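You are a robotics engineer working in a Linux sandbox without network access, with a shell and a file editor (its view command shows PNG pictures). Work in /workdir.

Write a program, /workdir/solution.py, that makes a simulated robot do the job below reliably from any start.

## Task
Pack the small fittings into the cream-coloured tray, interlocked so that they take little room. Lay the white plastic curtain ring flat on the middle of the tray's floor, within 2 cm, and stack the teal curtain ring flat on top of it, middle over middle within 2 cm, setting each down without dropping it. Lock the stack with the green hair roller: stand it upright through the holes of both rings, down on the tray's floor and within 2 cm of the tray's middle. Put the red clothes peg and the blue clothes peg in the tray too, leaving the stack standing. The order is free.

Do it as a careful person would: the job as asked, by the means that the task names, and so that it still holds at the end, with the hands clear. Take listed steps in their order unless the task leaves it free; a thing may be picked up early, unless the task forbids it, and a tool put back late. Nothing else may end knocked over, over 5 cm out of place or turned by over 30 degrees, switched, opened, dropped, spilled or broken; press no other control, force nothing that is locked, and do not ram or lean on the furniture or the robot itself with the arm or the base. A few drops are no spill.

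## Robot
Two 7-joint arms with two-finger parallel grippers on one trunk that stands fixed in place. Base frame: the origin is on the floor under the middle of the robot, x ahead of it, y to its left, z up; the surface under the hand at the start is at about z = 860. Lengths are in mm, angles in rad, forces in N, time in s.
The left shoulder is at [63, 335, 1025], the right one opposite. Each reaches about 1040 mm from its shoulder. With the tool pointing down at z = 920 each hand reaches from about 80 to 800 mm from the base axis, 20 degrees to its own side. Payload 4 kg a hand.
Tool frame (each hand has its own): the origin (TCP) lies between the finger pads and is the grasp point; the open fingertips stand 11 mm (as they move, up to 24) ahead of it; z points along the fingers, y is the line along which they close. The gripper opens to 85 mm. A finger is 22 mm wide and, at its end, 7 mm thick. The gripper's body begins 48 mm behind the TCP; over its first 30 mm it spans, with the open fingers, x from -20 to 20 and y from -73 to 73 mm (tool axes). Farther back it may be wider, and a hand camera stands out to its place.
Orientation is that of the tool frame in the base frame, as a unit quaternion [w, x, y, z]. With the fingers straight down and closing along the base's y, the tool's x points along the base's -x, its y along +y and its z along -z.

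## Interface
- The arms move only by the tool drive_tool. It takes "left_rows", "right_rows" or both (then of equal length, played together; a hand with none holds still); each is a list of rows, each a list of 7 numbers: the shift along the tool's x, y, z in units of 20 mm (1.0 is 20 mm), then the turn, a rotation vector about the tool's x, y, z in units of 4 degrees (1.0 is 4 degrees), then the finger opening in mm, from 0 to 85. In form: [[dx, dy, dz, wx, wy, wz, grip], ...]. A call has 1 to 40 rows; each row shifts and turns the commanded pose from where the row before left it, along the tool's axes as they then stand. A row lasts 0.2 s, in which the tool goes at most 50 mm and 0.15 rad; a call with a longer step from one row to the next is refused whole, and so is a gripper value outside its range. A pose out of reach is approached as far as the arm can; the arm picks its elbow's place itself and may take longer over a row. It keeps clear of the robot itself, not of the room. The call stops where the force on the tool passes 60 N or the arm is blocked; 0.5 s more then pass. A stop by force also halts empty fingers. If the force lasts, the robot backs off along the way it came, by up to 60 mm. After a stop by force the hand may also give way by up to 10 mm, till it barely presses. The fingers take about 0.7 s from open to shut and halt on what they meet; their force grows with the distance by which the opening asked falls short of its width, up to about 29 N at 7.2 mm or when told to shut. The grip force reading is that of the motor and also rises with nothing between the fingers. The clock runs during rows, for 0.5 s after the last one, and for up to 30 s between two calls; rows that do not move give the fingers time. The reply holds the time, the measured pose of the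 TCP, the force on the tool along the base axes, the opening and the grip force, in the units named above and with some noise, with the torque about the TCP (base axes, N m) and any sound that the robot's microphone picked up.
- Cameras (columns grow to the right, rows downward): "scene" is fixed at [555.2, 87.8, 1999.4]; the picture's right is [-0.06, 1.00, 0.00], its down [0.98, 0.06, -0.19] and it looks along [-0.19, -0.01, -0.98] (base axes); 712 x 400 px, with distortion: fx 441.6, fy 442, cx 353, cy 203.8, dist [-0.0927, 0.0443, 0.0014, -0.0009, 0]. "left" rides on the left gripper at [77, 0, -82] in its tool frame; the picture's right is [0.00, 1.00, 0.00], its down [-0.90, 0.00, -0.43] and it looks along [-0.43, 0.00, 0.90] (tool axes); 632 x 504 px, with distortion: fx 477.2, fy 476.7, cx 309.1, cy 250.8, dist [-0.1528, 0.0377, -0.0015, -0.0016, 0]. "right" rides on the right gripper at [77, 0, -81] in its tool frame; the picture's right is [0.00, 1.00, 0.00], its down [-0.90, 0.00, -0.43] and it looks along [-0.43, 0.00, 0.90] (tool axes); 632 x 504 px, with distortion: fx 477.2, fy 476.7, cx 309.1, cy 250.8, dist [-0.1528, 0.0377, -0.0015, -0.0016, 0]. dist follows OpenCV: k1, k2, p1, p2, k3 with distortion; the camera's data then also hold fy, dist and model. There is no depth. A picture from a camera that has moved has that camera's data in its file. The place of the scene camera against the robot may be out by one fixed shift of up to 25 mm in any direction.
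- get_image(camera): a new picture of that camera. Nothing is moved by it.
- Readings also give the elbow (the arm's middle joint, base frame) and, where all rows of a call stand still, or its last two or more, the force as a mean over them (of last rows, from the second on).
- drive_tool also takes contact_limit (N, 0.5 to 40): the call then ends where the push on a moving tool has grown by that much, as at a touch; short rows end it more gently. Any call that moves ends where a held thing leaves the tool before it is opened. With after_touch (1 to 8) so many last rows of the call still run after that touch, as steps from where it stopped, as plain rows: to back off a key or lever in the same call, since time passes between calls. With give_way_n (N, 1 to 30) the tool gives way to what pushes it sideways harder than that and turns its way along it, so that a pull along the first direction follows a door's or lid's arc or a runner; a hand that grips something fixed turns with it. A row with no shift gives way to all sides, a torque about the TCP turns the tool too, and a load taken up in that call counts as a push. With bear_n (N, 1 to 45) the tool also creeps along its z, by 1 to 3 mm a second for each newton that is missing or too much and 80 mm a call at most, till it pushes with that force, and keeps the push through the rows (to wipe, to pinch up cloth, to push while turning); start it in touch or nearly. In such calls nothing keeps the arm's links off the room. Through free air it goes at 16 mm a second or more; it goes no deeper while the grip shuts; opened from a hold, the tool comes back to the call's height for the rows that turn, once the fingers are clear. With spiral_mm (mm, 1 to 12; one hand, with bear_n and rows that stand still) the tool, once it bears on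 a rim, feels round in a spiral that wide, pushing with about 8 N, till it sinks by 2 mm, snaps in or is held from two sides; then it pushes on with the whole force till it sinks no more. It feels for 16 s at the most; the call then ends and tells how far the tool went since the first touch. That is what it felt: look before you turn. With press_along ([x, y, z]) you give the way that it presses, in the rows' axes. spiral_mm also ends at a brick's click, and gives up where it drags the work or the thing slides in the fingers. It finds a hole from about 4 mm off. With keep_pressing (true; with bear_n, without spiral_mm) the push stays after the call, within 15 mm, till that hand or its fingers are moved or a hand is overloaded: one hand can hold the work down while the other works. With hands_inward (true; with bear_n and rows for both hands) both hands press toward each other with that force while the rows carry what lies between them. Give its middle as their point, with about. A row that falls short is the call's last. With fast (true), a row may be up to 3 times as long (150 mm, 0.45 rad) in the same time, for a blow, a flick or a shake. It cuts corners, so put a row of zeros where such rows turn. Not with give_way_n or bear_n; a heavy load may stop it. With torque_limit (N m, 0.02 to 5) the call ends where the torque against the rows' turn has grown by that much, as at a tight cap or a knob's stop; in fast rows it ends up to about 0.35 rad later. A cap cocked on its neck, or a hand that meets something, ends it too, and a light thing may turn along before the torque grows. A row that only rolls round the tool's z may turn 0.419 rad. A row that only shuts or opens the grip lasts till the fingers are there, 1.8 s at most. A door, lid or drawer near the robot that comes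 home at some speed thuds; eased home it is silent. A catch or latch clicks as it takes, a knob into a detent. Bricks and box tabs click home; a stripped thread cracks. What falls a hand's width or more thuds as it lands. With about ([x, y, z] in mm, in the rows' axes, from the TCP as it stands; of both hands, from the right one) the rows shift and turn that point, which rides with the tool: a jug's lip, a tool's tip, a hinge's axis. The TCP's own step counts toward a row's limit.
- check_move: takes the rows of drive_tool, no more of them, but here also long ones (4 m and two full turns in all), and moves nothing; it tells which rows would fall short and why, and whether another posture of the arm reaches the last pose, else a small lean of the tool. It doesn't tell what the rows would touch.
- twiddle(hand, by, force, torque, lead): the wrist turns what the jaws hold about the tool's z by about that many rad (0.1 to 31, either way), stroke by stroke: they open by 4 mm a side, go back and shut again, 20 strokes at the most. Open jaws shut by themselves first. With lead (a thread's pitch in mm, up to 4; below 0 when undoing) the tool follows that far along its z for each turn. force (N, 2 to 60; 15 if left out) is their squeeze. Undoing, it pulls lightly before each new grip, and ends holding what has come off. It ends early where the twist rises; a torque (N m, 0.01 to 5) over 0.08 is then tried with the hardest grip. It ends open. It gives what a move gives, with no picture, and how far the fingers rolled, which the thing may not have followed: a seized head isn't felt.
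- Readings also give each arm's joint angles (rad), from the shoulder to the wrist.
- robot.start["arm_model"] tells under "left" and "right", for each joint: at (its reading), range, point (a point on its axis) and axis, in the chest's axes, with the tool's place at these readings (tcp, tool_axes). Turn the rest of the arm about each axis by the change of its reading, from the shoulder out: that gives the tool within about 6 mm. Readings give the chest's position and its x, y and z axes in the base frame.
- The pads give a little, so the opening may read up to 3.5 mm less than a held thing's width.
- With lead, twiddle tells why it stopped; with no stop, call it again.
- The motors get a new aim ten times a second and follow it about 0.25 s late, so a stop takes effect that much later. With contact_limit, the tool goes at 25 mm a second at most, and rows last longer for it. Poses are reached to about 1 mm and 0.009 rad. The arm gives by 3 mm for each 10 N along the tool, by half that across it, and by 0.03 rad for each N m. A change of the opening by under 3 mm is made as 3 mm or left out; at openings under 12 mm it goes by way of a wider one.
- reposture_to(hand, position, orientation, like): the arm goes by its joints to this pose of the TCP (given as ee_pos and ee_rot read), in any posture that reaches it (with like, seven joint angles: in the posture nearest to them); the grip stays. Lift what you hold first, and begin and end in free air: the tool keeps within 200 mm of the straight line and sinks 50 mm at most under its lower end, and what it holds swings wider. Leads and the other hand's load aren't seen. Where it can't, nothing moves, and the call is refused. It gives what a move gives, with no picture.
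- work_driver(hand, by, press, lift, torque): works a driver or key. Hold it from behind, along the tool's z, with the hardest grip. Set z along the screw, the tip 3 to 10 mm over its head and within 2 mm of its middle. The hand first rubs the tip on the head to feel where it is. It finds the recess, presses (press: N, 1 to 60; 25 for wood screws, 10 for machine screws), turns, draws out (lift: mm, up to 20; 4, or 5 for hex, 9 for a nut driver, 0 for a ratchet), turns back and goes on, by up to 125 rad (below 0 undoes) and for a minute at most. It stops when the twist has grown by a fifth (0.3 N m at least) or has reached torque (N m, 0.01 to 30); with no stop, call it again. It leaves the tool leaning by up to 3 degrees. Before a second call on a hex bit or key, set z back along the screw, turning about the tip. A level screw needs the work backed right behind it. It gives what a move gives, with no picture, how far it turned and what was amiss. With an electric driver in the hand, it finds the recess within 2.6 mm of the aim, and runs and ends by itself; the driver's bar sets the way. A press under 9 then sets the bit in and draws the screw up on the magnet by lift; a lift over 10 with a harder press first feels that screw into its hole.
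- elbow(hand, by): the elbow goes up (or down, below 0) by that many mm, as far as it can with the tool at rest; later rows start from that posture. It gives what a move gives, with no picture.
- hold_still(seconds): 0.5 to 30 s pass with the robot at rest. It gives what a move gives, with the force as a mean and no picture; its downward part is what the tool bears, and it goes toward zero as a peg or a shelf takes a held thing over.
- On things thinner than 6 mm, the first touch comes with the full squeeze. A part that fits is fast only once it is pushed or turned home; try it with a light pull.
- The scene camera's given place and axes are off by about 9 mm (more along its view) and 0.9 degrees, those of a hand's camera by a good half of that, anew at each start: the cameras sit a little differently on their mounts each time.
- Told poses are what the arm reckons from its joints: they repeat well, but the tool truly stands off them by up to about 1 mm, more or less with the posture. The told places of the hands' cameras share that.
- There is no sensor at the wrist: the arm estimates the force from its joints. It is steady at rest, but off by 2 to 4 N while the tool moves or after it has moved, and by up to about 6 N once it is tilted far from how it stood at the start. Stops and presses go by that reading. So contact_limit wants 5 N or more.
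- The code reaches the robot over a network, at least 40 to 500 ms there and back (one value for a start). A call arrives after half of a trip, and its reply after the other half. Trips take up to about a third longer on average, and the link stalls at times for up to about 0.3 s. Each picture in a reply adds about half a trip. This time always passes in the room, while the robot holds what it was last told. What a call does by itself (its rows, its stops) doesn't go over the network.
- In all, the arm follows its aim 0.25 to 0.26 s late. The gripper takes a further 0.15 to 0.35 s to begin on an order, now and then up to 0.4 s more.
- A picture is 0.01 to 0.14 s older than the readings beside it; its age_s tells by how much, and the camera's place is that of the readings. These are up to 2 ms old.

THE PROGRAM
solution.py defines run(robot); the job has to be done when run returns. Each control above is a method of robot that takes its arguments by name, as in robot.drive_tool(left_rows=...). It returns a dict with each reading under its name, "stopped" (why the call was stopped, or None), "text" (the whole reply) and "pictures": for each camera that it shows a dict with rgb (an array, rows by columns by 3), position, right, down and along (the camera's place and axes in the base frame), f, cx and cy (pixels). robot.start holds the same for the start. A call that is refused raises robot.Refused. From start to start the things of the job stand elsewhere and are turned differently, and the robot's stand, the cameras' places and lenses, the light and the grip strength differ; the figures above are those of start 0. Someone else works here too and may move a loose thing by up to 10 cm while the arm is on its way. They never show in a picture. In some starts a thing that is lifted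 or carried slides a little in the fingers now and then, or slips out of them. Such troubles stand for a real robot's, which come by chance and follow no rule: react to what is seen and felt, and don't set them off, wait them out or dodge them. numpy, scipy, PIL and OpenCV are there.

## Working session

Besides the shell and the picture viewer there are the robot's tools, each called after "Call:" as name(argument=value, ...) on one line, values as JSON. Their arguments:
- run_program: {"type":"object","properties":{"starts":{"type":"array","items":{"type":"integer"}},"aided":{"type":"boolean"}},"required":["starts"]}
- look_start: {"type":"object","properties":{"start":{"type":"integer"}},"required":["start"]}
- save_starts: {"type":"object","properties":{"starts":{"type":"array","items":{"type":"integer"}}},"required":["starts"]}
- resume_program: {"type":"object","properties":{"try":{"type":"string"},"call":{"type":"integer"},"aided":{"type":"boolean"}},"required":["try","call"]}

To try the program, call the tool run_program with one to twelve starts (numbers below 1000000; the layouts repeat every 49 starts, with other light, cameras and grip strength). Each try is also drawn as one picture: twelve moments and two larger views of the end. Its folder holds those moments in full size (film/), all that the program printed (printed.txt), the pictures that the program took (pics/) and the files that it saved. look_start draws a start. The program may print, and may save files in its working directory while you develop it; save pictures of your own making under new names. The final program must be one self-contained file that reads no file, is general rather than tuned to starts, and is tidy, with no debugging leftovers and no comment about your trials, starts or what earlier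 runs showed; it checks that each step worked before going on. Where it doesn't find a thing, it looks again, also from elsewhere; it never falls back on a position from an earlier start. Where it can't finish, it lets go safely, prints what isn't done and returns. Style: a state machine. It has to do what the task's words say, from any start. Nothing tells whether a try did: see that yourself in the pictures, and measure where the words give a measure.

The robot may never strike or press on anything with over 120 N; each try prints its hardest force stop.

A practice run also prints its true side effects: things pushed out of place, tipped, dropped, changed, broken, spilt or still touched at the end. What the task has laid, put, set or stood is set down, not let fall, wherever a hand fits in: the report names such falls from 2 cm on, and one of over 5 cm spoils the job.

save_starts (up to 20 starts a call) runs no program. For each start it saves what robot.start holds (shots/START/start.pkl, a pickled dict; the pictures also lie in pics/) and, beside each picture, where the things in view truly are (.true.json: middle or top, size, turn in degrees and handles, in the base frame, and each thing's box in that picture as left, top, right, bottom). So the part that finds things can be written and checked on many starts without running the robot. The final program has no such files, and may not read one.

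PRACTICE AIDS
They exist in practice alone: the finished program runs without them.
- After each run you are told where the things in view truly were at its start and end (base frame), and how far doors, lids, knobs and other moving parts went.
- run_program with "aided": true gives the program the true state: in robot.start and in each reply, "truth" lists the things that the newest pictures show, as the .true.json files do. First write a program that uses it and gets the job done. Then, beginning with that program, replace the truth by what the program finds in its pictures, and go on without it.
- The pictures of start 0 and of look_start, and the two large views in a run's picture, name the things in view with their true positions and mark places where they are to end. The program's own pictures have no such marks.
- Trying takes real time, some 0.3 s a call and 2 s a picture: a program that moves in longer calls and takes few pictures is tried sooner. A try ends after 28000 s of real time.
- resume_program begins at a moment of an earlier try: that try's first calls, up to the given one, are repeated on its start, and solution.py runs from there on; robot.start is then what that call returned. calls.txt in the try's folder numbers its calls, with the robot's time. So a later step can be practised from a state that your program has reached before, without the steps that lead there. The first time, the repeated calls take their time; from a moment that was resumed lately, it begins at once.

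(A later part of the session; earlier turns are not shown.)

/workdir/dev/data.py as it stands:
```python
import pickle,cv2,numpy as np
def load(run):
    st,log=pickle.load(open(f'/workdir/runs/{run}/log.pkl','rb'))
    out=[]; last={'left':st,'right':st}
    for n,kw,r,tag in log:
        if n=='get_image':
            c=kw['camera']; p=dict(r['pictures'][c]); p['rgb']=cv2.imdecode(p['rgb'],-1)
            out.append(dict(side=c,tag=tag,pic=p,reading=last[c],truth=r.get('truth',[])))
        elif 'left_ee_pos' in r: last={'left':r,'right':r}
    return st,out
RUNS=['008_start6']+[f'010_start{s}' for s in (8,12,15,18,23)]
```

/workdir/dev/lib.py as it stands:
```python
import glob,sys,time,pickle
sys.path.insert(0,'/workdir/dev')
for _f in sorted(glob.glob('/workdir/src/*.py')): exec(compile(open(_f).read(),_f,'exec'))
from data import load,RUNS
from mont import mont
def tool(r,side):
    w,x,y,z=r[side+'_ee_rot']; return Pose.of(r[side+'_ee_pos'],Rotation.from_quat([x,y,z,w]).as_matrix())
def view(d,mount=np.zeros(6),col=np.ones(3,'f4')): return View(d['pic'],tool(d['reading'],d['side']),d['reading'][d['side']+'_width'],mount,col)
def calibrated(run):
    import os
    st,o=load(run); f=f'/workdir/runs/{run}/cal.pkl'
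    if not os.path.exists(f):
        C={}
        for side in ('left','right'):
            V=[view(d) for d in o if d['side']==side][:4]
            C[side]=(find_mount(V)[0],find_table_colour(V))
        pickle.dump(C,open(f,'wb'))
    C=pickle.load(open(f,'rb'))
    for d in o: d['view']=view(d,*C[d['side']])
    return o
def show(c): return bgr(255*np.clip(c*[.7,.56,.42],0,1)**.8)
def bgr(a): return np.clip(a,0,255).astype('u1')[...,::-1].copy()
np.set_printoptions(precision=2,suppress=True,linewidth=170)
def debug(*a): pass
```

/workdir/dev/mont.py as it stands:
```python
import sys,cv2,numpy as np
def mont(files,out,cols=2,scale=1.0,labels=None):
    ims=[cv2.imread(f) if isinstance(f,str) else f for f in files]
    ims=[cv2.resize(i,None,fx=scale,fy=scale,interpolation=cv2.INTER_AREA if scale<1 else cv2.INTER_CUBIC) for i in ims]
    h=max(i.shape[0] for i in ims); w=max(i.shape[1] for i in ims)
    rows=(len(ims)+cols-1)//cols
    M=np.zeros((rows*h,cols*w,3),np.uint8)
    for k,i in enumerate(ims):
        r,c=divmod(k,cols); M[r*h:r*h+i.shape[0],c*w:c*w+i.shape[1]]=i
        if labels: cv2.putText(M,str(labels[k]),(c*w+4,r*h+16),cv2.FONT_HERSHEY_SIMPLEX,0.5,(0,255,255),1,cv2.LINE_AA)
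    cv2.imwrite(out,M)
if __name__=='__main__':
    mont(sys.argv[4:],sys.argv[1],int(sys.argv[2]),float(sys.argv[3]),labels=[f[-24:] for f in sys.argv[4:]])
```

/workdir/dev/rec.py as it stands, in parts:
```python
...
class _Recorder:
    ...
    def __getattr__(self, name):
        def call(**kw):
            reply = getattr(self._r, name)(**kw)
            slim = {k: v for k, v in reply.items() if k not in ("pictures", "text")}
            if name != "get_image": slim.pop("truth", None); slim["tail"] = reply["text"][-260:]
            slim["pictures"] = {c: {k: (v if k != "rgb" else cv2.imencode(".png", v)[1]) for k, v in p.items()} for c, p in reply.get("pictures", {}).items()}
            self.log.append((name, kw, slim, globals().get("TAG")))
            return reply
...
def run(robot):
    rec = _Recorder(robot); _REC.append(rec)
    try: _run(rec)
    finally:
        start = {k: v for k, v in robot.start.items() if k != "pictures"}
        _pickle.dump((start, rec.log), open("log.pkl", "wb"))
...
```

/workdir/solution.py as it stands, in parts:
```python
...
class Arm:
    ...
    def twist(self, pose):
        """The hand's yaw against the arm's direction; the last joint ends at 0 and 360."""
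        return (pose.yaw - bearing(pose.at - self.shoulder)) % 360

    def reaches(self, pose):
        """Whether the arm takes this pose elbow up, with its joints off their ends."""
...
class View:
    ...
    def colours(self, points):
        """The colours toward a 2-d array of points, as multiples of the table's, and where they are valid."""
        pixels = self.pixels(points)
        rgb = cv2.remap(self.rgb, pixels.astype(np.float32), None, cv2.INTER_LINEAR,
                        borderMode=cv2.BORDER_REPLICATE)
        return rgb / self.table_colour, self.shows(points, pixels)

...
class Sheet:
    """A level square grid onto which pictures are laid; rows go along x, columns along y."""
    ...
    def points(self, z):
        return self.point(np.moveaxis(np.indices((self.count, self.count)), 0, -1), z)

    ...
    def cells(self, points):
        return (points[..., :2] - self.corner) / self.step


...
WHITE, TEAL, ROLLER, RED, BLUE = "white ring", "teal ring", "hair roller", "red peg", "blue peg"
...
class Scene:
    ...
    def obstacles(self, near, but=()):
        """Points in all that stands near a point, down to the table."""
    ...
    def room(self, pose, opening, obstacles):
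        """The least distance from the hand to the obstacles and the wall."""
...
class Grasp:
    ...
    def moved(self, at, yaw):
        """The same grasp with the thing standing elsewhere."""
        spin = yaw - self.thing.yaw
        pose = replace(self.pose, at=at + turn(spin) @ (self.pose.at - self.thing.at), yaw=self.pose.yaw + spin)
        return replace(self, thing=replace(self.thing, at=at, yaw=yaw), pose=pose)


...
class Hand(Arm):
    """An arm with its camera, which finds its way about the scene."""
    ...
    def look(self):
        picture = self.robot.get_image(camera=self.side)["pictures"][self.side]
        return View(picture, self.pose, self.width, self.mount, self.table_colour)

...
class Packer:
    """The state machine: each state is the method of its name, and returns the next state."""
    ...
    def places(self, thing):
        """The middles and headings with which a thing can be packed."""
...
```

Call:
run_program(starts=[0,25])

```text
start 0: the program ran to its end; ended at 974 s after 594 calls; force stops 0; side effects: none; picture: runs/011_start0/film.png
truly, at the start (base frame, mm): curtain ring middle [527.0, -152.0, 866.0], turned -85.0 degrees; sorting tray top [400.0, 17.0, 864.0], turned 80.0 degrees; curtain ring middle [593.0, 364.0, 866.0], turned 170.0 degrees; hair roller middle [485.0, 563.0, 891.0], turned -11.0 degrees; clothes peg middle [500.0, -426.0, 866.0], turned -50.0 degrees; sorting tray middle [400.0, 17.0, 882.0], turned 80.0 degrees; clothes peg middle [433.0, -196.0, 866.0], turned -64.0 degrees; peg jaw middle [441.0, -194.0, 866.0], turned to -0.0 degrees (shut 0.0, open 18.0); bath sponge middle [630.0, -250.0, 876.0]; peg jaw middle [507.0, -422.0, 866.0], turned to -0.0 degrees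 (shut 0.0, open 18.0); wax tin middle [670.0, 250.0, 895.0], turned -90.0 degrees
truly, at the end (base frame, mm): curtain ring middle [395.0, 20.0, 870.0], turned -121.0 degrees; curtain ring middle [395.0, 20.0, 882.0], turned 119.0 degrees; hair roller middle [395.0, 20.0, 895.0], turned -60.0 degrees; clothes peg middle [450.0, 13.0, 870.0], turned -100.0 degrees; sorting tray middle [400.0, 17.0, 882.0], turned 80.0 degrees; clothes peg middle [451.0, 11.0, 882.0], turned -99.0 degrees; teal gel nail stand middle [630.0, 450.0, 873.0], turned -90.0 degrees; nail polish bottle middle [660.0, 350.0, 896.0], turned -70.0 degrees; bath sponge middle [630.0, -250.0, 876.0]
truly, parts that move: peg jaw turns from 0 (shut) to 18 (open) degrees: -0 at the start, -0 to -0 on the way, -0 at the end; peg jaw turns from 0 (shut) to 18 (open) degrees: -0 at the start, -0 to -0 on the way, -0 at the end; wax warmer dial turns from 0 (shut) to 240 (open) degrees: 0 at the start, 0 to 0 on the way, 0 at the end; water flosser switch turns from 0 (shut) to 20 (open) degrees: -0 at the start, -0 to -0 on the way, -0 at the end; peg jaw turns from 0 (shut) to 18 (open) degrees: -0 at the start, -0 to -0 on the way, -0 at the end; peg jaw turns from 0 (shut) to 18 (open) degrees: -0 at the start, -0 to -0 on the way, -0 at the end; peg jaw turns from 0 (shut) to 18 (open) degrees: -0 at the start, -0 to -0 on the way, -0 at the end; peg jaw turns from 0 (shut) to 18 (open) degrees: -0 at the start, -0 to -0 on the way, -0 at the end
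grasp, red peg: no grasp leaves room for the hand
grasp, red peg: no grasp leaves room for the hand
grasp, red peg: no grasp leaves room for the hand
grasp, red peg: no grasp leaves room for the hand
grasp, red peg: no grasp leaves room for the hand
grasp, red peg: no grasp leaves room for the hand
grasp, hair roller: the roller can't be made out in the hand
grasp, hair roller: the roller can't be made out in the hand
grasp, hair roller: the roller can't be made out in the hand
grasp, hair roller: the roller can't be made out in the hand
Not done: red peg

start 25: the program ran to its end; ended at 736 s after 349 calls; force stops 0; side effects: none; picture: runs/011_start25/film.png
truly, at the start (base frame, mm): curtain ring middle [704.0, -294.0, 866.0], turned -15.0 degrees; sorting tray top [373.0, 50.0, 864.0], turned -5.0 degrees; curtain ring middle [461.0, 325.0, 866.0], turned 144.0 degrees; hair roller middle [516.0, 159.0, 891.0], turned 79.0 degrees; clothes peg middle [361.0, -518.0, 866.0], turned 148.0 degrees; sorting tray middle [373.0, 50.0, 882.0], turned -5.0 degrees; clothes peg middle [544.0, -337.0, 866.0], turned 174.0 degrees; wax tin middle [670.0, 250.0, 895.0], turned -90.0 degrees; peg jaw middle [542.0, -345.0, 866.0], turned to -0.0 degrees (shut 0.0, open 18.0); nail polish bottle middle [660.0, 350.0, 896.0], turned -70.0 degrees; rechargeable battery middle [700.0, -66.0, 885.0], turned -90.0 degrees; peg jaw middle [355.0, -524.0, 866.0], turned to -0.0 degrees (shut 0.0, open 18.0); rechargeable battery middle [680.0, -98.0, 885.0], turned -90.0 degrees; bath sponge middle [630.0, -250.0, 876.0]; wax warmer dial middle [773.0, 240.0, 903.0], turned to 0.0 degrees (shut 0.0, open 240.0); rechargeable battery middle [700.0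, -130.0, 885.0], turned -90.0 degrees
truly, at the end (base frame, mm): curtain ring middle [704.0, -294.0, 866.0], turned -15.0 degrees; sorting tray top [373.0, 50.0, 864.0], turned -5.0 degrees; curtain ring middle [461.0, 325.0, 866.0], turned 144.0 degrees; hair roller middle [516.0, 159.0, 891.0], turned 79.0 degrees; clothes peg middle [371.0, 0.0, 870.0], turned 175.0 degrees; sorting tray middle [373.0, 50.0, 882.0], turned -5.0 degrees; clothes peg middle [379.0, 111.0, 870.0], turned 176.0 degrees; peg jaw middle [377.0, 103.0, 870.0], turned to -0.0 degrees (shut 0.0, open 18.0); teal gel nail stand middle [630.0, 450.0, 873.0], turned -90.0 degrees; nail polish bottle middle [660.0, 350.0, 896.0], turned -70.0 degrees; bath sponge middle [630.0, -250.0, 876.0]
truly, parts that move: peg jaw turns from 0 (shut) to 18 (open) degrees: -0 at the start, -0 to -0 on the way, -0 at the end; peg jaw turns from 0 (shut) to 18 (open) degrees: -0 at the start, -0 to -0 on the way, -0 at the end; wax warmer dial turns from 0 (shut) to 240 (open) degrees: 0 at the start, 0 to 0 on the way, 0 at the end; peg jaw turns from 0 (shut) to 18 (open) degrees: -0 at the start, -0 to -0 on the way, -0 at the end; peg jaw turns from 0 (shut) to 18 (open) degrees: -0 at the start, -0 to -0 on the way, -0 at the end; water flosser switch turns from 0 (shut) to 20 (open) degrees: -0 at the start, -0 to -0 on the way, -0 at the end; peg jaw turns from 0 (shut) to 18 (open) degrees: -0 at the start, -0 to -0 on the way, -0 at the end; peg jaw turns from 0 (shut) to 18 (open) degrees: -0 at the start, -0 to -0 on the way, -0 at the end
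grasp, red peg: the grip reads 0.0 mm, not 12.5
Not done: blue peg, white ring, teal ring, hair roller
```

```bash
cd /workdir && wc -l src/* && cut -c1-230 runs/011_start0/debug.txt | head -150
```

```text
   56 src/10_head.py
  166 src/20_arm.py
  162 src/30_view.py
  319 src/40_find.py
  104 src/50_scene.py
  176 src/60_hand.py
  436 src/70_job.py
 1419 total
[0] UNFOLD None
[8] SURVEY None
[35] wall -638.00 <tray [398.4  18.8 864. ] y80 s1.00> <red peg [ 504.1 -423.6  867. ] y-50 s0.62> <blue peg [ 438.3 -194.9  867. ] y-64 s0.63> <white ring [ 526.6 -153.1  866. ] y0 s0.55> <teal ring [591.  364.2 866. ] y0 s0.73> 
[35] CHECK None
[43] tray <tray [398.   19.3 864. ] y80 s1.00>
[43] CHOOSE None
[43] INSPECT red peg
[53] GRASP red peg
[55] grasp <red peg [ 504.4 -424.4  867. ] y-50 s0.65> ([ 512.8 -434.4  887.3] y-50 p0 r0) o30 room84
[59] width 12.00
[60] PLACE red peg
[60] placing <red peg [453.1   9.8 870. ] y260 s0.65> ([451.   -2.7 890.9] y-100 p0 r0) o22 room5
[64] set down True 0.90 12.00
[66] CHECK red peg
[73] tray <tray [399.3  18.4 864. ] y80 s1.00> <red peg [454.5  10.8 871. ] y-100 s0.46>
[73] CHOOSE red peg
[73] INSPECT blue peg
[80] GRASP blue peg
[82] grasp <blue peg [ 438.1 -195.1  867. ] y-64 s0.64> ([ 443.8 -206.8  887.3] y-64 p0 r0) o30 room42
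[86] width 12.00
[87] PLACE blue peg
[87] placing <blue peg [454.5   8.8 870. ] y260 s0.64> ([452.3  -3.7 891. ] y-100 p0 r0) o22 room-3
[90] set down True 12.80 12.00
[92] CHECK blue peg
[99] tray <tray [399.4  18.4 864. ] y80 s1.00> <blue peg [458.3   3.4 871. ] y-100 s0.55>
[99] CHOOSE blue peg
[99] SURVEY red peg
[134] wall -638.00 <tray [399.   19.6 864. ] y80 s0.81> <white ring [ 526.6 -153.1  866. ] y0 s0.55> <teal ring [591.  364.2 866. ] y0 s0.73> <hair roller [482.  563.2 891. ] y0 s1.86> <blue peg [458.3   3.4 871. ] y-100 s0.55> <r
[134] CHECK red peg
[142] tray <tray [399.4  17.8 864. ] y80 s1.00> <blue peg [462.7   8.1 871. ] y-99 s0.37>
[142] CHOOSE red peg
[142] INSPECT red peg
[152] GRASP red peg
[152] RECOVER red peg
[152] CHECK red peg
[160] tray <tray [397.8  19.3 864. ] y80 s1.00> <blue peg [460.8  10.7 871. ] y-99 s0.31>
[160] CHOOSE red peg
[160] INSPECT red peg
[170] GRASP red peg
[170] RECOVER red peg
[170] CHECK red peg
[178] tray <tray [398.3  19.9 864. ] y80 s1.00> <blue peg [457.9   5.7 871. ] y-99 s0.50>
[178] CHOOSE red peg
[178] INSPECT red peg
[186] GRASP red peg
[186] RECOVER red peg
[186] CHECK red peg
[194] tray <tray [398.3  20.2 864. ] y80 s1.00> <blue peg [457.9   6.  871. ] y-99 s0.51>
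[194] CHOOSE red peg
[194] INSPECT red peg
[202] GRASP red peg
[202] RECOVER red peg
[202] CHECK red peg
[210] tray <tray [397.5  19.5 864. ] y80 s1.00> <blue peg [460.6  10.8 871. ] y-99 s0.31>
[210] CHOOSE red peg
[210] INSPECT red peg
[220] GRASP red peg
[220] RECOVER red peg
[220] CHECK red peg
[228] tray <tray [398.4  20.1 864. ] y80 s1.00> <blue peg [458.    5.9 871. ] y-99 s0.50>
[228] CHOOSE red peg
[228] INSPECT red peg
[236] GRASP red peg
[236] RECOVER red peg
[236] CHECK red peg
[244] tray <tray [397.7  19.5 864. ] y80 s1.00> <blue peg [460.9  10.7 871. ] y-99 s0.37>
[244] CHOOSE red peg
[244] INSPECT white ring
[254] GRASP white ring
[256] grasp <white ring [ 526.9 -151.9  866. ] y275 s0.53> ([ 526.9 -151.9  883.3] y-25 p0 r0) o64 room38
[260] width 46.80
[261] PLACE white ring
[261] placing <white ring [397.7  19.5 870. ] y240 s0.53> ([397.4  20.  887. ] y-60 p0 r0) o56 room16
[265] set down True 0.10 46.80
[267] CHECK white ring
[274] tray <tray [399.5  17.9 864. ] y80 s1.00> <blue peg [461.5   5.4 871. ] y-100 s0.41> <white ring [398.3  20.4 869.5] y239 s0.58>
[274] CHOOSE white ring
[274] INSPECT teal ring
[284] GRASP teal ring
[289] grasp <teal ring [591.6 364.4 866. ] y170 s0.77> ([590.5 367.3 884.9] y-70 p-10 r0) o56 room10
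[293] width 46.80
[294] PLACE teal ring
[294] placing <teal ring [398.3  20.4 882. ] y479 s0.77> ([400.2  23.6 901.1] y-121 p-10 r0) o56 room17
[296] aim [-1.4  0.4  0.5] 1.34
[301] set down True 0.10 46.80
[303] CHECK teal ring
[311] tray <tray [398.8  19.6 864. ] y80 s1.00> <blue peg [452.8   6.6 871. ] y-101 s0.46> <teal ring [394.4  21.  880.6] y119 s0.73> <white ring [394.4  21.  870. ] y240 s0.58>
[311] CHOOSE teal ring
[311] SQUARE hair roller
[315] pinch 46.80 [ 0.9 -0.6 -0.6] 8.39
[321] pinch 46.80 [ 0.6 -0.4 -1. ] 16.03
[327] pinch 46.80 [ 0.7 -0.3 -0.9] 9.47
[329] CHECK hair roller
[336] tray <tray [399.1  19.8 864. ] y80 s1.00> <blue peg [453.    6.6 871. ] y-101 s0.49> <teal ring [393.2  21.7 879.3] y119 s0.74> <white ring [393.2  21.7 870. ] y240 s0.58>
[336] CHOOSE hair roller
[336] INSPECT hair roller
[344] GRASP hair roller
[346] grasp <hair roller [483.6 563.6 891. ] y34 s1.63> ([483.6 563.6 923.9] y-86 p0 r0) o42 room5
[350] width 26.80
[352] GRASP hair roller
[354] grasp <hair roller [482.9 563.6 891. ] y169 s1.82> ([482.9 563.6 923.9] y-71 p0 r0) o42 room6
[358] width 24.40
[359] held 0.05 0.26 -0.89 0.36
[359] RECOVER hair roller
[364] set down True 0.30 24.40
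[366] CHECK hair roller
[374] tray <tray [398.9  19.8 864. ] y80 s1.00> <blue peg [452.7   6.1 871. ] y-100 s0.48> <teal ring [394.7  23.  884. ] y119 s0.73> <white ring [394.7  23.  870. ] y240 s0.58>
[374] CHOOSE hair roller
[374] INSPECT hair roller
[381] GRASP hair roller
[385] grasp <hair roller [481.5 563.2 891. ] y34 s2.17> ([481.5 563.2 923.9] y-146 p0 r0) o42 room11
[389] width 26.80
[391] GRASP hair roller
[393] grasp <hair roller [481.1 564.  891. ] y77 s2.19> ([481.1 564.  923.9] y-163 p0 r0) o42 room11
[397] width 28.00
[399] GRASP hair roller
[401] grasp <hair roller [481.  564.7 891. ] y168 s2.21> ([481.  564.7 923.9] y-132 p0 r0) o42 room8
[405] width 24.40
[406] held 0.73 0.04 0.18 0.13
[406] RECOVER hair roller
[411] set down True -0.30 24.40
[413] CHECK hair roller
[421] tray <tray [398.7  18.8 864. ] y80 s1.00> <blue peg [452.8  11.5 871. ] y-100 s0.41> <teal ring [393.5  22.7 880.3] y325 s0.70> <white ring [393.5  22.7 870. ] y240 s0.58>
[421] CHOOSE hair roller
[421] INSPECT hair roller
[428] GRASP hair roller
[430] grasp <hair roller [480.1 566.4 891. ] y33 s1.75> ([480.1 566.4 923.9] y93 p0 r0) o42 room11
[434] width 26.80
[436] GRASP hair roller
[440] grasp <hair roller [479.  566.5 891. ] y78 s1.83> ([479.  566.5 923.9] y78 p0 r0) o42 room10
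[444] width 28.00
[446] GRASP hair roller
[448] grasp <hair roller [476.8 566.7 891. ] y167 s1.98> ([476.8 566.7 923.9] y107 p0 r0) o42 room9
[452] width 24.40
[453] held 0.20 0.28 -4.09 0.18
[453] RECOVER hair roller
[458] set down True -0.10 24.40
[460] CHECK hair roller
[468] tray <tray [398.4  19.1 864. ] y80 s1.00> <blue peg [460.8  15.5 871. ] y-100 s0.36> <teal ring [394.   22.2 882.9] y120 s0.80> <white ring [394.   22.2 870. ] y240 s0.58>
[468] CHOOSE hair roller
[468] INSPECT hair roller
[476] GRASP hair roller
[480] grasp <hair roller [476.9 565.5 891. ] y9 s1.49> ([473.4 569.8 926.2] y-51 p-20 r0) o42 room9
[484] width 27.60
[486] GRASP hair roller
[488] grasp <hair roller [476.7 565.8 891. ] y166 s1.49> ([474.2 566.4 925.4] y-14 p-10 r0) o42 room6
[492] width 24.00
[493] held 0.07 0.33 -0.65 0.10
[493] RECOVER hair roller
[499] set down True 0.30 24.00
```

```bash
cd /workdir && cut -c1-260 runs/011_start25/debug.txt | head -70
```

```text
[0] UNFOLD None
[9] SURVEY None
[35] wall -637.00 <tray [372.   51.5 864. ] y175 s1.00> <red peg [ 358.3 -520.3  867. ] y148 s0.28> <blue peg [ 541.2 -340.   867. ] y174 s0.50> <teal ring [461.5 324.1 866. ] y0 s0.71> <hair roller [515.9 159.5 891. ] y0 s1.76>
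[35] CHECK None
[43] tray <tray [372.   51.5 864. ] y175 s1.00>
[43] CHOOSE None
[43] INSPECT red peg
[54] GRASP red peg
[57] grasp <red peg [ 356.9 -521.6  867. ] y149 s0.58> ([ 348.9 -509.7  891.9] y149 p0 r14) o30 room6
[61] width 0.00
[63] RECOVER red peg
[63] CHECK red peg
[71] tray <tray [372.1  51.4 864. ] y175 s1.00>
[71] CHOOSE red peg
[71] INSPECT red peg
[86] GRASP red peg
[89] grasp <red peg [ 452.  -513.3  867. ] y148 s0.61> ([ 441.  -506.3  887.3] y148 p0 r0) o23 room0
[94] width 11.50
[95] PLACE red peg
[95] placing <red peg [367.   -4.3 870. ] y175 s0.61> ([353.8  -3.1 890.1] y175 p0 r0) o22 room4
[99] set down True 1.10 11.50
[101] CHECK red peg
[108] tray <tray [372.2  51.4 864. ] y175 s1.00> <red peg [368.3  -4.4 871. ] y175 s0.52>
[108] CHOOSE red peg
[108] INSPECT blue peg
[115] GRASP blue peg
[117] grasp <blue peg [ 542.2 -341.   867. ] y174 s0.52> ([ 529.3 -339.6  887.3] y174 p0 r0) o30 room49
[121] width 12.00
[122] PLACE blue peg
[122] placing <blue peg [377.4 107.1 870. ] y175 s0.52> ([365.  108.3 891. ] y175 p0 r0) o22 room5
[126] set down True 0.90 12.00
[128] CHECK blue peg
[135] tray <tray [372.1  51.3 864. ] y175 s1.00> <red peg [368.2  -4.6 871. ] y175 s0.54>
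[135] CHOOSE blue peg
[135] SURVEY blue peg
[173] wall -637.00 <tray [372.   51.4 864. ] y175 s1.00> <teal ring [461.5 324.1 866. ] y0 s0.71> <hair roller [517.  160.1 889.3] y-10 s1.58> <red peg [368.2  -4.6 871. ] y175 s0.54> <blue peg [375.9 117.5 867. ] y177 s0.34> <white ring [ 706.1 -290.6  866. ]
[173] CHECK blue peg
[181] tray <tray [370.8  51.8 864. ] y175 s1.00> <red peg [368.6  -3.6 871. ] y175 s0.52>
[181] CHOOSE blue peg
[181] SURVEY blue peg
[210] wall -637.00 <tray [372.   51.6 864. ] y175 s1.00> <teal ring [461.5 324.1 866. ] y0 s0.71> <hair roller [518.3 161.2 887.3] y9 s1.44> <red peg [368.6  -3.6 871. ] y175 s0.52> <white ring [ 706.1 -290.6  866. ] y0 s0.46>
[210] CHECK blue peg
[218] tray <tray [370.9  51.7 864. ] y175 s1.00> <red peg [368.7  -3.9 871. ] y175 s0.52>
[218] CHOOSE blue peg
[218] SURVEY blue peg
[255] wall -637.00 <tray [371.9  51.5 864. ] y175 s1.00> <teal ring [461.5 324.1 866. ] y0 s0.71> <hair roller [513.4 159.7 892.3] y10 s1.45> <red peg [368.7  -3.9 871. ] y175 s0.52> <white ring [ 706.1 -290.6  866. ] y0 s0.46> <blue peg [375.5 117.6 867. ] y1
[255] CHECK blue peg
[263] tray <tray [370.8  51.8 864. ] y175 s1.00> <red peg [368.6  -3.8 871. ] y175 s0.55>
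[263] CHOOSE blue peg
[263] SURVEY blue peg
[293] wall -637.00 <tray [372.1  51.6 864. ] y174 s1.00> <teal ring [461.5 324.1 866. ] y0 s0.71> <hair roller [514.9 160.2 890.7] y-9 s1.48> <red peg [368.6  -3.8 871. ] y175 s0.55> <white ring [ 706.1 -290.6  866. ] y0 s0.46>
[293] CHECK blue peg
[301] tray <tray [370.8  51.9 864. ] y175 s1.00> <red peg [368.6  -3.6 871. ] y175 s0.53>
[301] CHOOSE blue peg
[301] SURVEY blue peg
[338] wall -637.00 <tray [372.   51.4 864. ] y175 s1.00> <teal ring [461.5 324.1 866. ] y0 s0.71> <hair roller [513.8 160.1 891.8] y-11 s1.40> <red peg [368.6  -3.6 871. ] y175 s0.53> <white ring [ 706.1 -290.6  866. ] y0 s0.46> <blue peg [375.9 116.9 867. ] y
[338] CHECK blue peg
[346] tray <tray [370.7  51.8 864. ] y175 s1.00> <red peg [368.5  -3.7 871. ] y175 s0.53>
[346] CHOOSE blue peg
[346] SURVEY blue peg
[346] FINISH blue peg
```

```bash
cd /workdir && cat > dev/replay.py <<'E'
"""replay(run, upto): run the run's own (or current) code on the recorded replies; returns the packer at call `upto`."""
import pickle,cv2,types,numpy as np
class Stop(BaseException): pass
def replay(run,upto,current=False,verbose=False):
    st,log=pickle.load(open(f'/workdir/runs/{run}/log.pkl','rb'))
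    if current: import lib as m
    else:
        import sys
        m=types.ModuleType('old'); sys.modules['old']=m
        exec(open(f'/workdir/runs/{run}/solution.py').read(),m.__dict__)
    class R:
        start=st; i=0
        class Refused(Exception): pass
        def __getattr__(s,name):
            def call(**kw):
                if s.i>=min(upto,len(log)): raise Stop
                n,k,r,tag=log[s.i]
                if n!=name: print('diverged at',s.i,n,name); raise Stop
                s.i+=1
                if 'refused' in r: raise s.Refused(r['refused'])
                r=dict(r); r['pictures']={c:dict(p,rgb=cv2.imdecode(p['rgb'],-1)) for c,p in r['pictures'].items()}
                return r
            return call
    views=[]; look=m.Hand.look
    def keep(self): v=look(self); views.append((r.i-1,v)); del views[:-14]; return v
    m.Hand.look=keep
    r=R(); p=m.Packer(r)
    try: p.run()
    except Stop: pass
    m.Hand.look=look
    p.views=views; p.m=m
    return p
E
python3 - <<'E'
s=open('/workdir/dev/rec.py').read()
s=s.replace('''            reply = getattr(self._r, name)(**kw)
''','''            try: reply = getattr(self._r, name)(**kw)
            except self.Refused as e:
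                self.log.append((name, kw, {"refused": str(e), "pictures": {}}, globals().get("TAG"))); raise
''')
open('/workdir/dev/rec.py','w').write(s)
s=open('/workdir/dev/data.py').read()
s=s.replace("out.append(dict(side=c,","out.append(dict(i=i,side=c,").replace("for n,kw,r,tag in log:","for i,(n,kw,r,tag) in enumerate(log):")
open('/workdir/dev/data.py','w').write(s)
s=open('/workdir/dev/lib.py').read()
s=s.replace("if d['side']==side][:4]","if d['side']==side][:4 if run<'011' else 5]")
s+='''
from replay import replay
def cloud_picture(v,pts,middle,half=200):
    sh=Sheet(middle,half,1.0); im,ok=v.colours(sh.points(860)); im=show(im*(.6+.4*ok[...,None]))
    pts=pts[np.argsort(pts[:,2])]; c=np.rint(sh.cells(pts)).astype(int)
    for (i,j),z in zip(c,pts[:,2]): cv2.circle(im,(int(j),int(i)),1,cv2.applyColorMap(np.uint8([[np.clip((z-860)*2.55,0,255)]]),cv2.COLORMAP_JET)[0,0].tolist(),-1)
    return im
def raw(v,gamma=.75): return bgr(255*(np.maximum(v.rgb-8,0)/255)**gamma)
'''
open('/workdir/dev/lib.py','w').write(s)
E
cat > /tmp/t.py <<'E'
from lib import *
p=replay('011_start0',87); sc=p.scene; m=p.m
for at,yaw in p.places(p.held.thing):
    g=p.held.moved(at,yaw); ob=sc.obstacles(at,but=(BLUE,))
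    print(at,yaw,p.hand.reaches(g.pose),p.hand.reaches(g.hover),p.hand.twist(g.pose),sc.room(g.pose,22,ob),sc.room(g.hover,85,ob))
ims=[cloud_picture([v for i,v in p.views if i<73][-3],sc.clutter,sc.tray.at,250)]
o=calibrated('011_start0')
ims+=[raw(d['view']) for d in o if d['i'] in (358,296,295,405)]
o=calibrated('011_start25')
ims+=[raw(d['view']) for d in o if d['i'] in (130,134,56)]
mont(ims,'view/a.png',3,1)
E
time dev/py /tmp/t.py
```

```text
[344.1  27.9 870. ] 80.17484838440406 True True 27.256966096645556 -30.09304168294839 -30.09304168294839
[344.1  27.9 870. ] 260.1748483844041 True True 208.75134092947602 -30.54585020870791 -30.54585020870791
[454.5   8.8 870. ] 80.17484838440406 True True 38.06600344389117 -2.994634751223451 61.637010054845774
[454.5   8.8 870. ] 260.1748483844041 True True 219.82831294660974 -2.994634751223451 61.637010054845774
real	0m29.974s
user	0m29.590s
sys	0m3.631s
```

View /workdir/view/a.png

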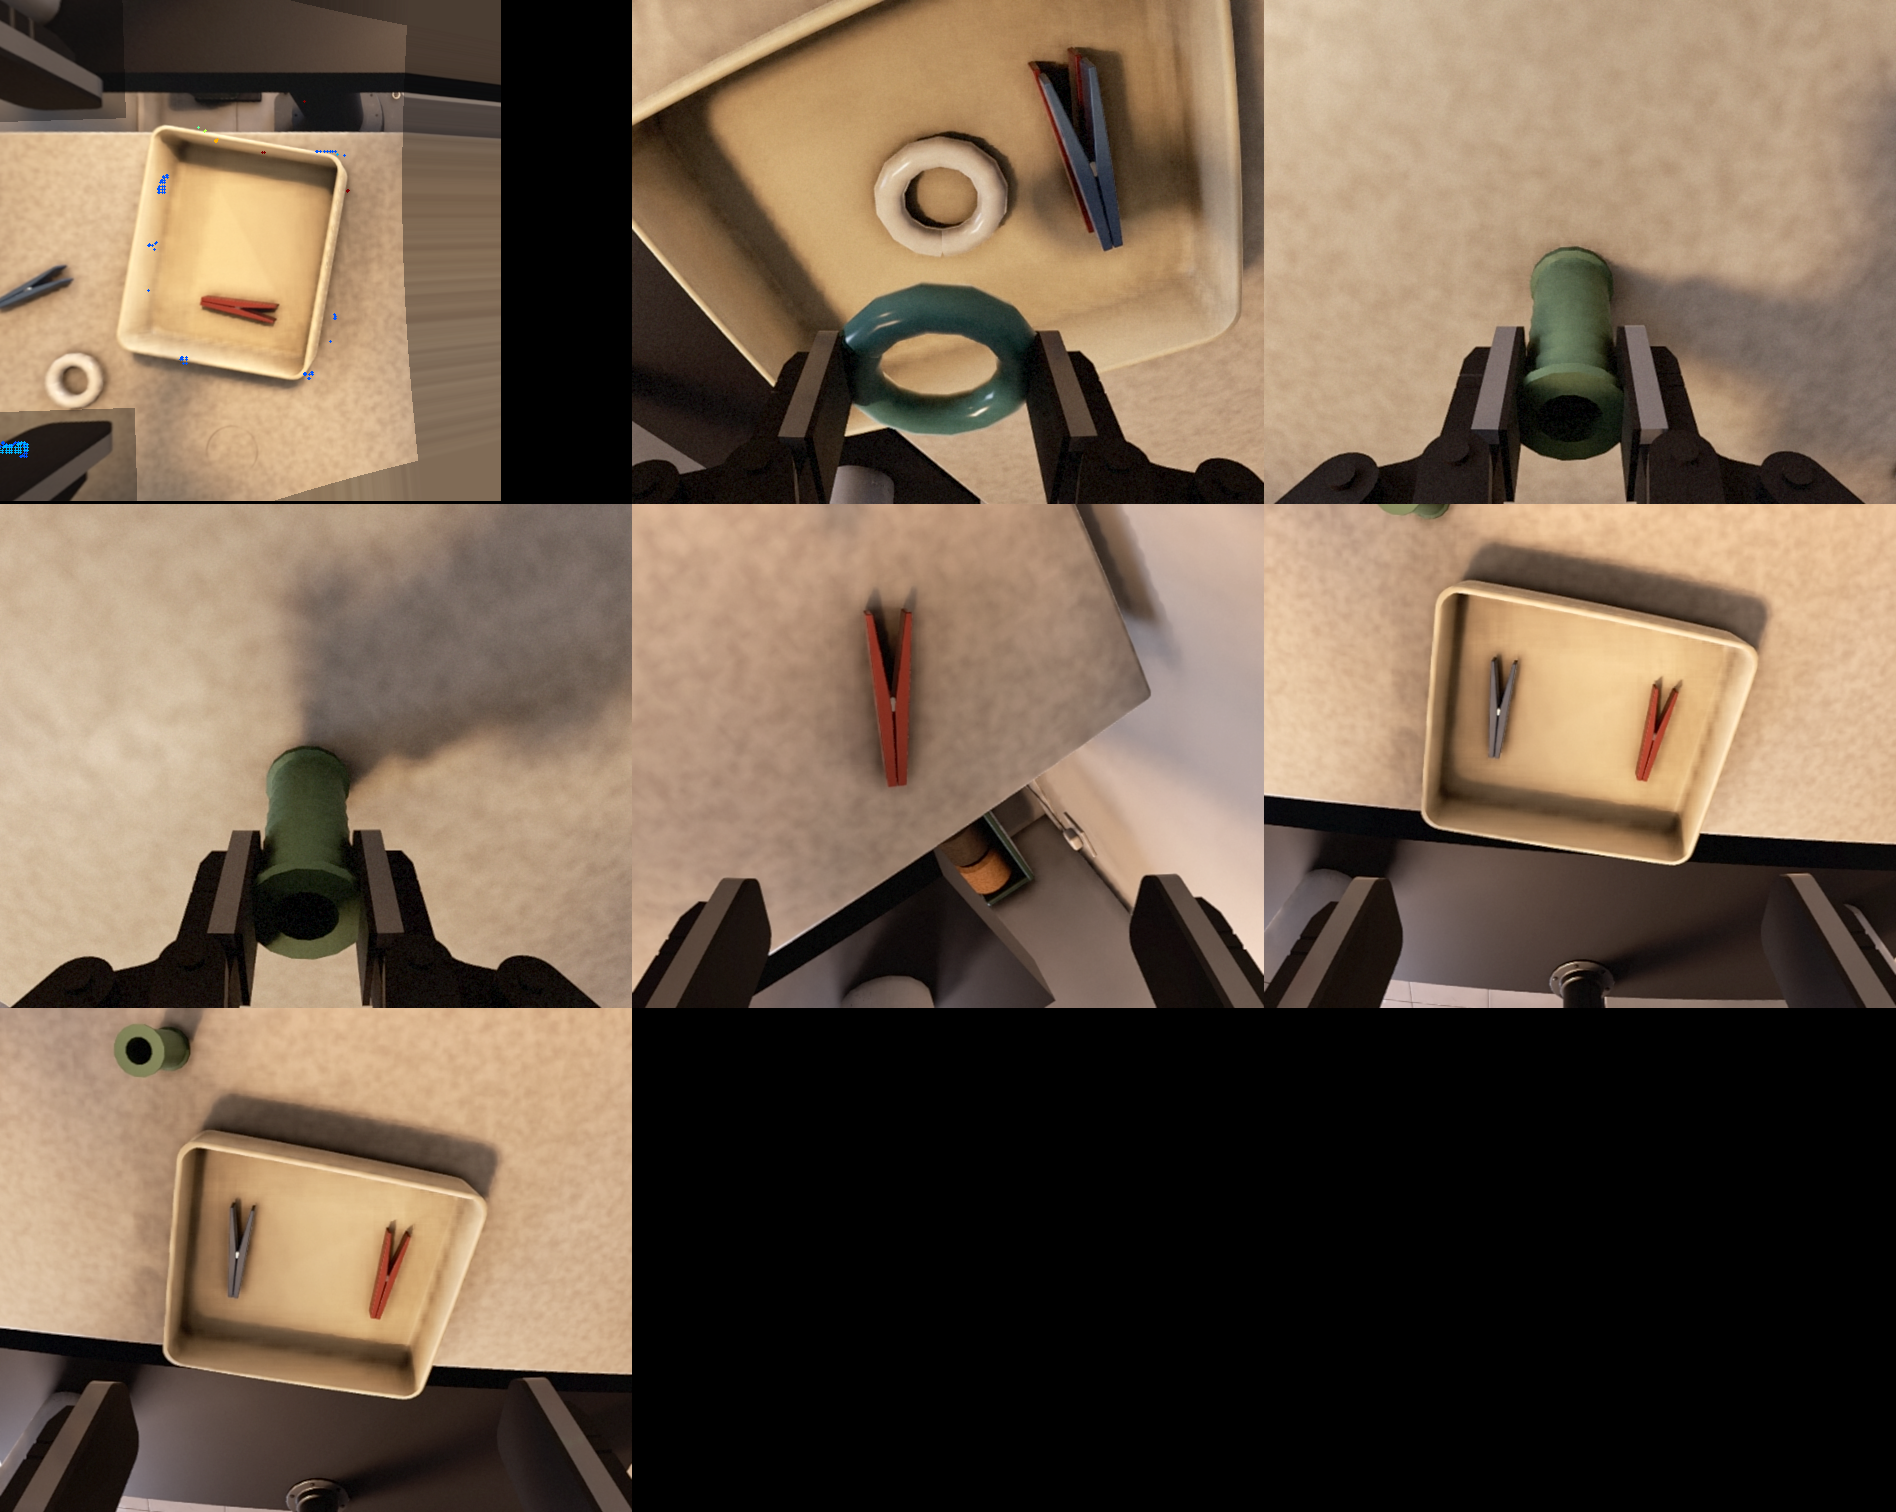

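```bash
cd /workdir && ls -la . src dev runs && wc -l src/*.py
```

```text
.:
total 112
drwxr-xr-x 10 agent agent  4096 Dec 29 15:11 .
drwxr-xr-x 22 root  root   4096 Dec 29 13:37 ..
drwxr-xr-x  2 agent agent  4096 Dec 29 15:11 __pycache__
drwxr-xr-x  2 agent agent  4096 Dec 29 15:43 dev
drwxr-xr-x  2 agent agent  4096 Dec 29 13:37 pics
drwxr-xr-x 18 agent agent  4096 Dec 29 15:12 runs
drwxr-xr-x 32 agent agent  4096 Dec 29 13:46 shots
-rw-r--r--  1 agent agent 69337 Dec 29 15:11 solution.py
drwxr-xr-x  2 agent agent  4096 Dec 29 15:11 src
drwxr-xr-x  3 agent agent  4096 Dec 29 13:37 start0
drwxr-xr-x  2 agent agent  4096 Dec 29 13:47 view

dev:
total 68
drwxr-xr-x  2 agent agent 4096 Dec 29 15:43 .
drwxr-xr-x 10 agent agent 4096 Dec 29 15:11 ..
-rw-r--r--  1 agent agent 1994 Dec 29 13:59 base.py
-rwxr-xr-x  1 agent agent  194 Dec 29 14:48 build.sh
-rw-r--r--  1 agent agent  955 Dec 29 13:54 cam.py
-rw-r--r--  1 agent agent 2346 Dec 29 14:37 collect.py
-rw-r--r--  1 agent agent  744 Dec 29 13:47 crops.py
-rw-r--r--  1 agent agent  544 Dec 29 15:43 data.py
-rw-r--r--  1 agent agent  898 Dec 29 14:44 lg.py
-rw-r--r--  1 agent agent 1605 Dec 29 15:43 lib.py
-rw-r--r--  1 agent agent  787 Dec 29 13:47 mont.py
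-rw-r--r--  1 agent agent 2243 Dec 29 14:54 mounts.pkl
-rwxr-xr-x  1 agent agent   66 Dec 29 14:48 py
-rw-r--r--  1 agent agent 1873 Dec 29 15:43 rec.py
-rw-r--r--  1 agent agent 1305 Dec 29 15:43 replay.py
-rw-r--r--  1 agent agent  782 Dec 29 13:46 summ.py
-rw-r--r--  1 agent agent  740 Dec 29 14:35 t.py

runs:
total 72
drwxr-xr-x 18 agent agent 4096 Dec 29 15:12 .
drwxr-xr-x 10 agent agent 4096 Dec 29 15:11 ..
drwxr-xr-x  4 agent agent 4096 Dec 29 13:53 003_start0
drwxr-xr-x  4 agent agent 4096 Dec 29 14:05 004_start0
drwxr-xr-x  4 agent agent 4096 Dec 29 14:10 005_start0
drwxr-xr-x  4 agent agent 4096 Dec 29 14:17 006_start0
drwxr-xr-x  4 agent agent 4096 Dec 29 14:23 007_start0
drwxr-xr-x  4 agent agent 4096 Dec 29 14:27 008_start12
drwxr-xr-x  4 agent agent 4096 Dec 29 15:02 008_start6
drwxr-xr-x  4 agent agent 4096 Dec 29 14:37 009_start12
drwxr-xr-x  4 agent agent 4096 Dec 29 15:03 010_start12
drwxr-xr-x  4 agent agent 4096 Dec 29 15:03 010_start15
drwxr-xr-x  4 agent agent 4096 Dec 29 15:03 010_start18
drwxr-xr-x  4 agent agent 4096 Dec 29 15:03 010_start23
drwxr-xr-x  4 agent agent 4096 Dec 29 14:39 010_start25
drwxr-xr-x  4 agent agent 4096 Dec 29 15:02 010_start8
drwxr-xr-x  4 agent agent 4096 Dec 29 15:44 011_start0
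drwxr-xr-x  4 agent agent 4096 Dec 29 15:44 011_start25

src:
total 88
drwxr-xr-x  2 agent agent  4096 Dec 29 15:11 .
drwxr-xr-x 10 agent agent  4096 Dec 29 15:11 ..
-rw-r--r--  1 agent agent  1618 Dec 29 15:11 10_head.py
-rw-r--r--  1 agent agent  7351 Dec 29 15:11 20_arm.py
-rw-r--r--  1 agent agent  7700 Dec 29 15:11 30_view.py
-rw-r--r--  1 agent agent 16703 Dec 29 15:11 40_find.py
-rw-r--r--  1 agent agent  5896 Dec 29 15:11 50_scene.py
-rw-r--r--  1 agent agent  7746 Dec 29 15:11 60_hand.py
-rw-r--r--  1 agent agent 20603 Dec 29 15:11 70_job.py
   56 src/10_head.py
  166 src/20_arm.py
  162 src/30_view.py
  319 src/40_find.py
  104 src/50_scene.py
  176 src/60_hand.py
  436 src/70_job.py
 1419 total
```

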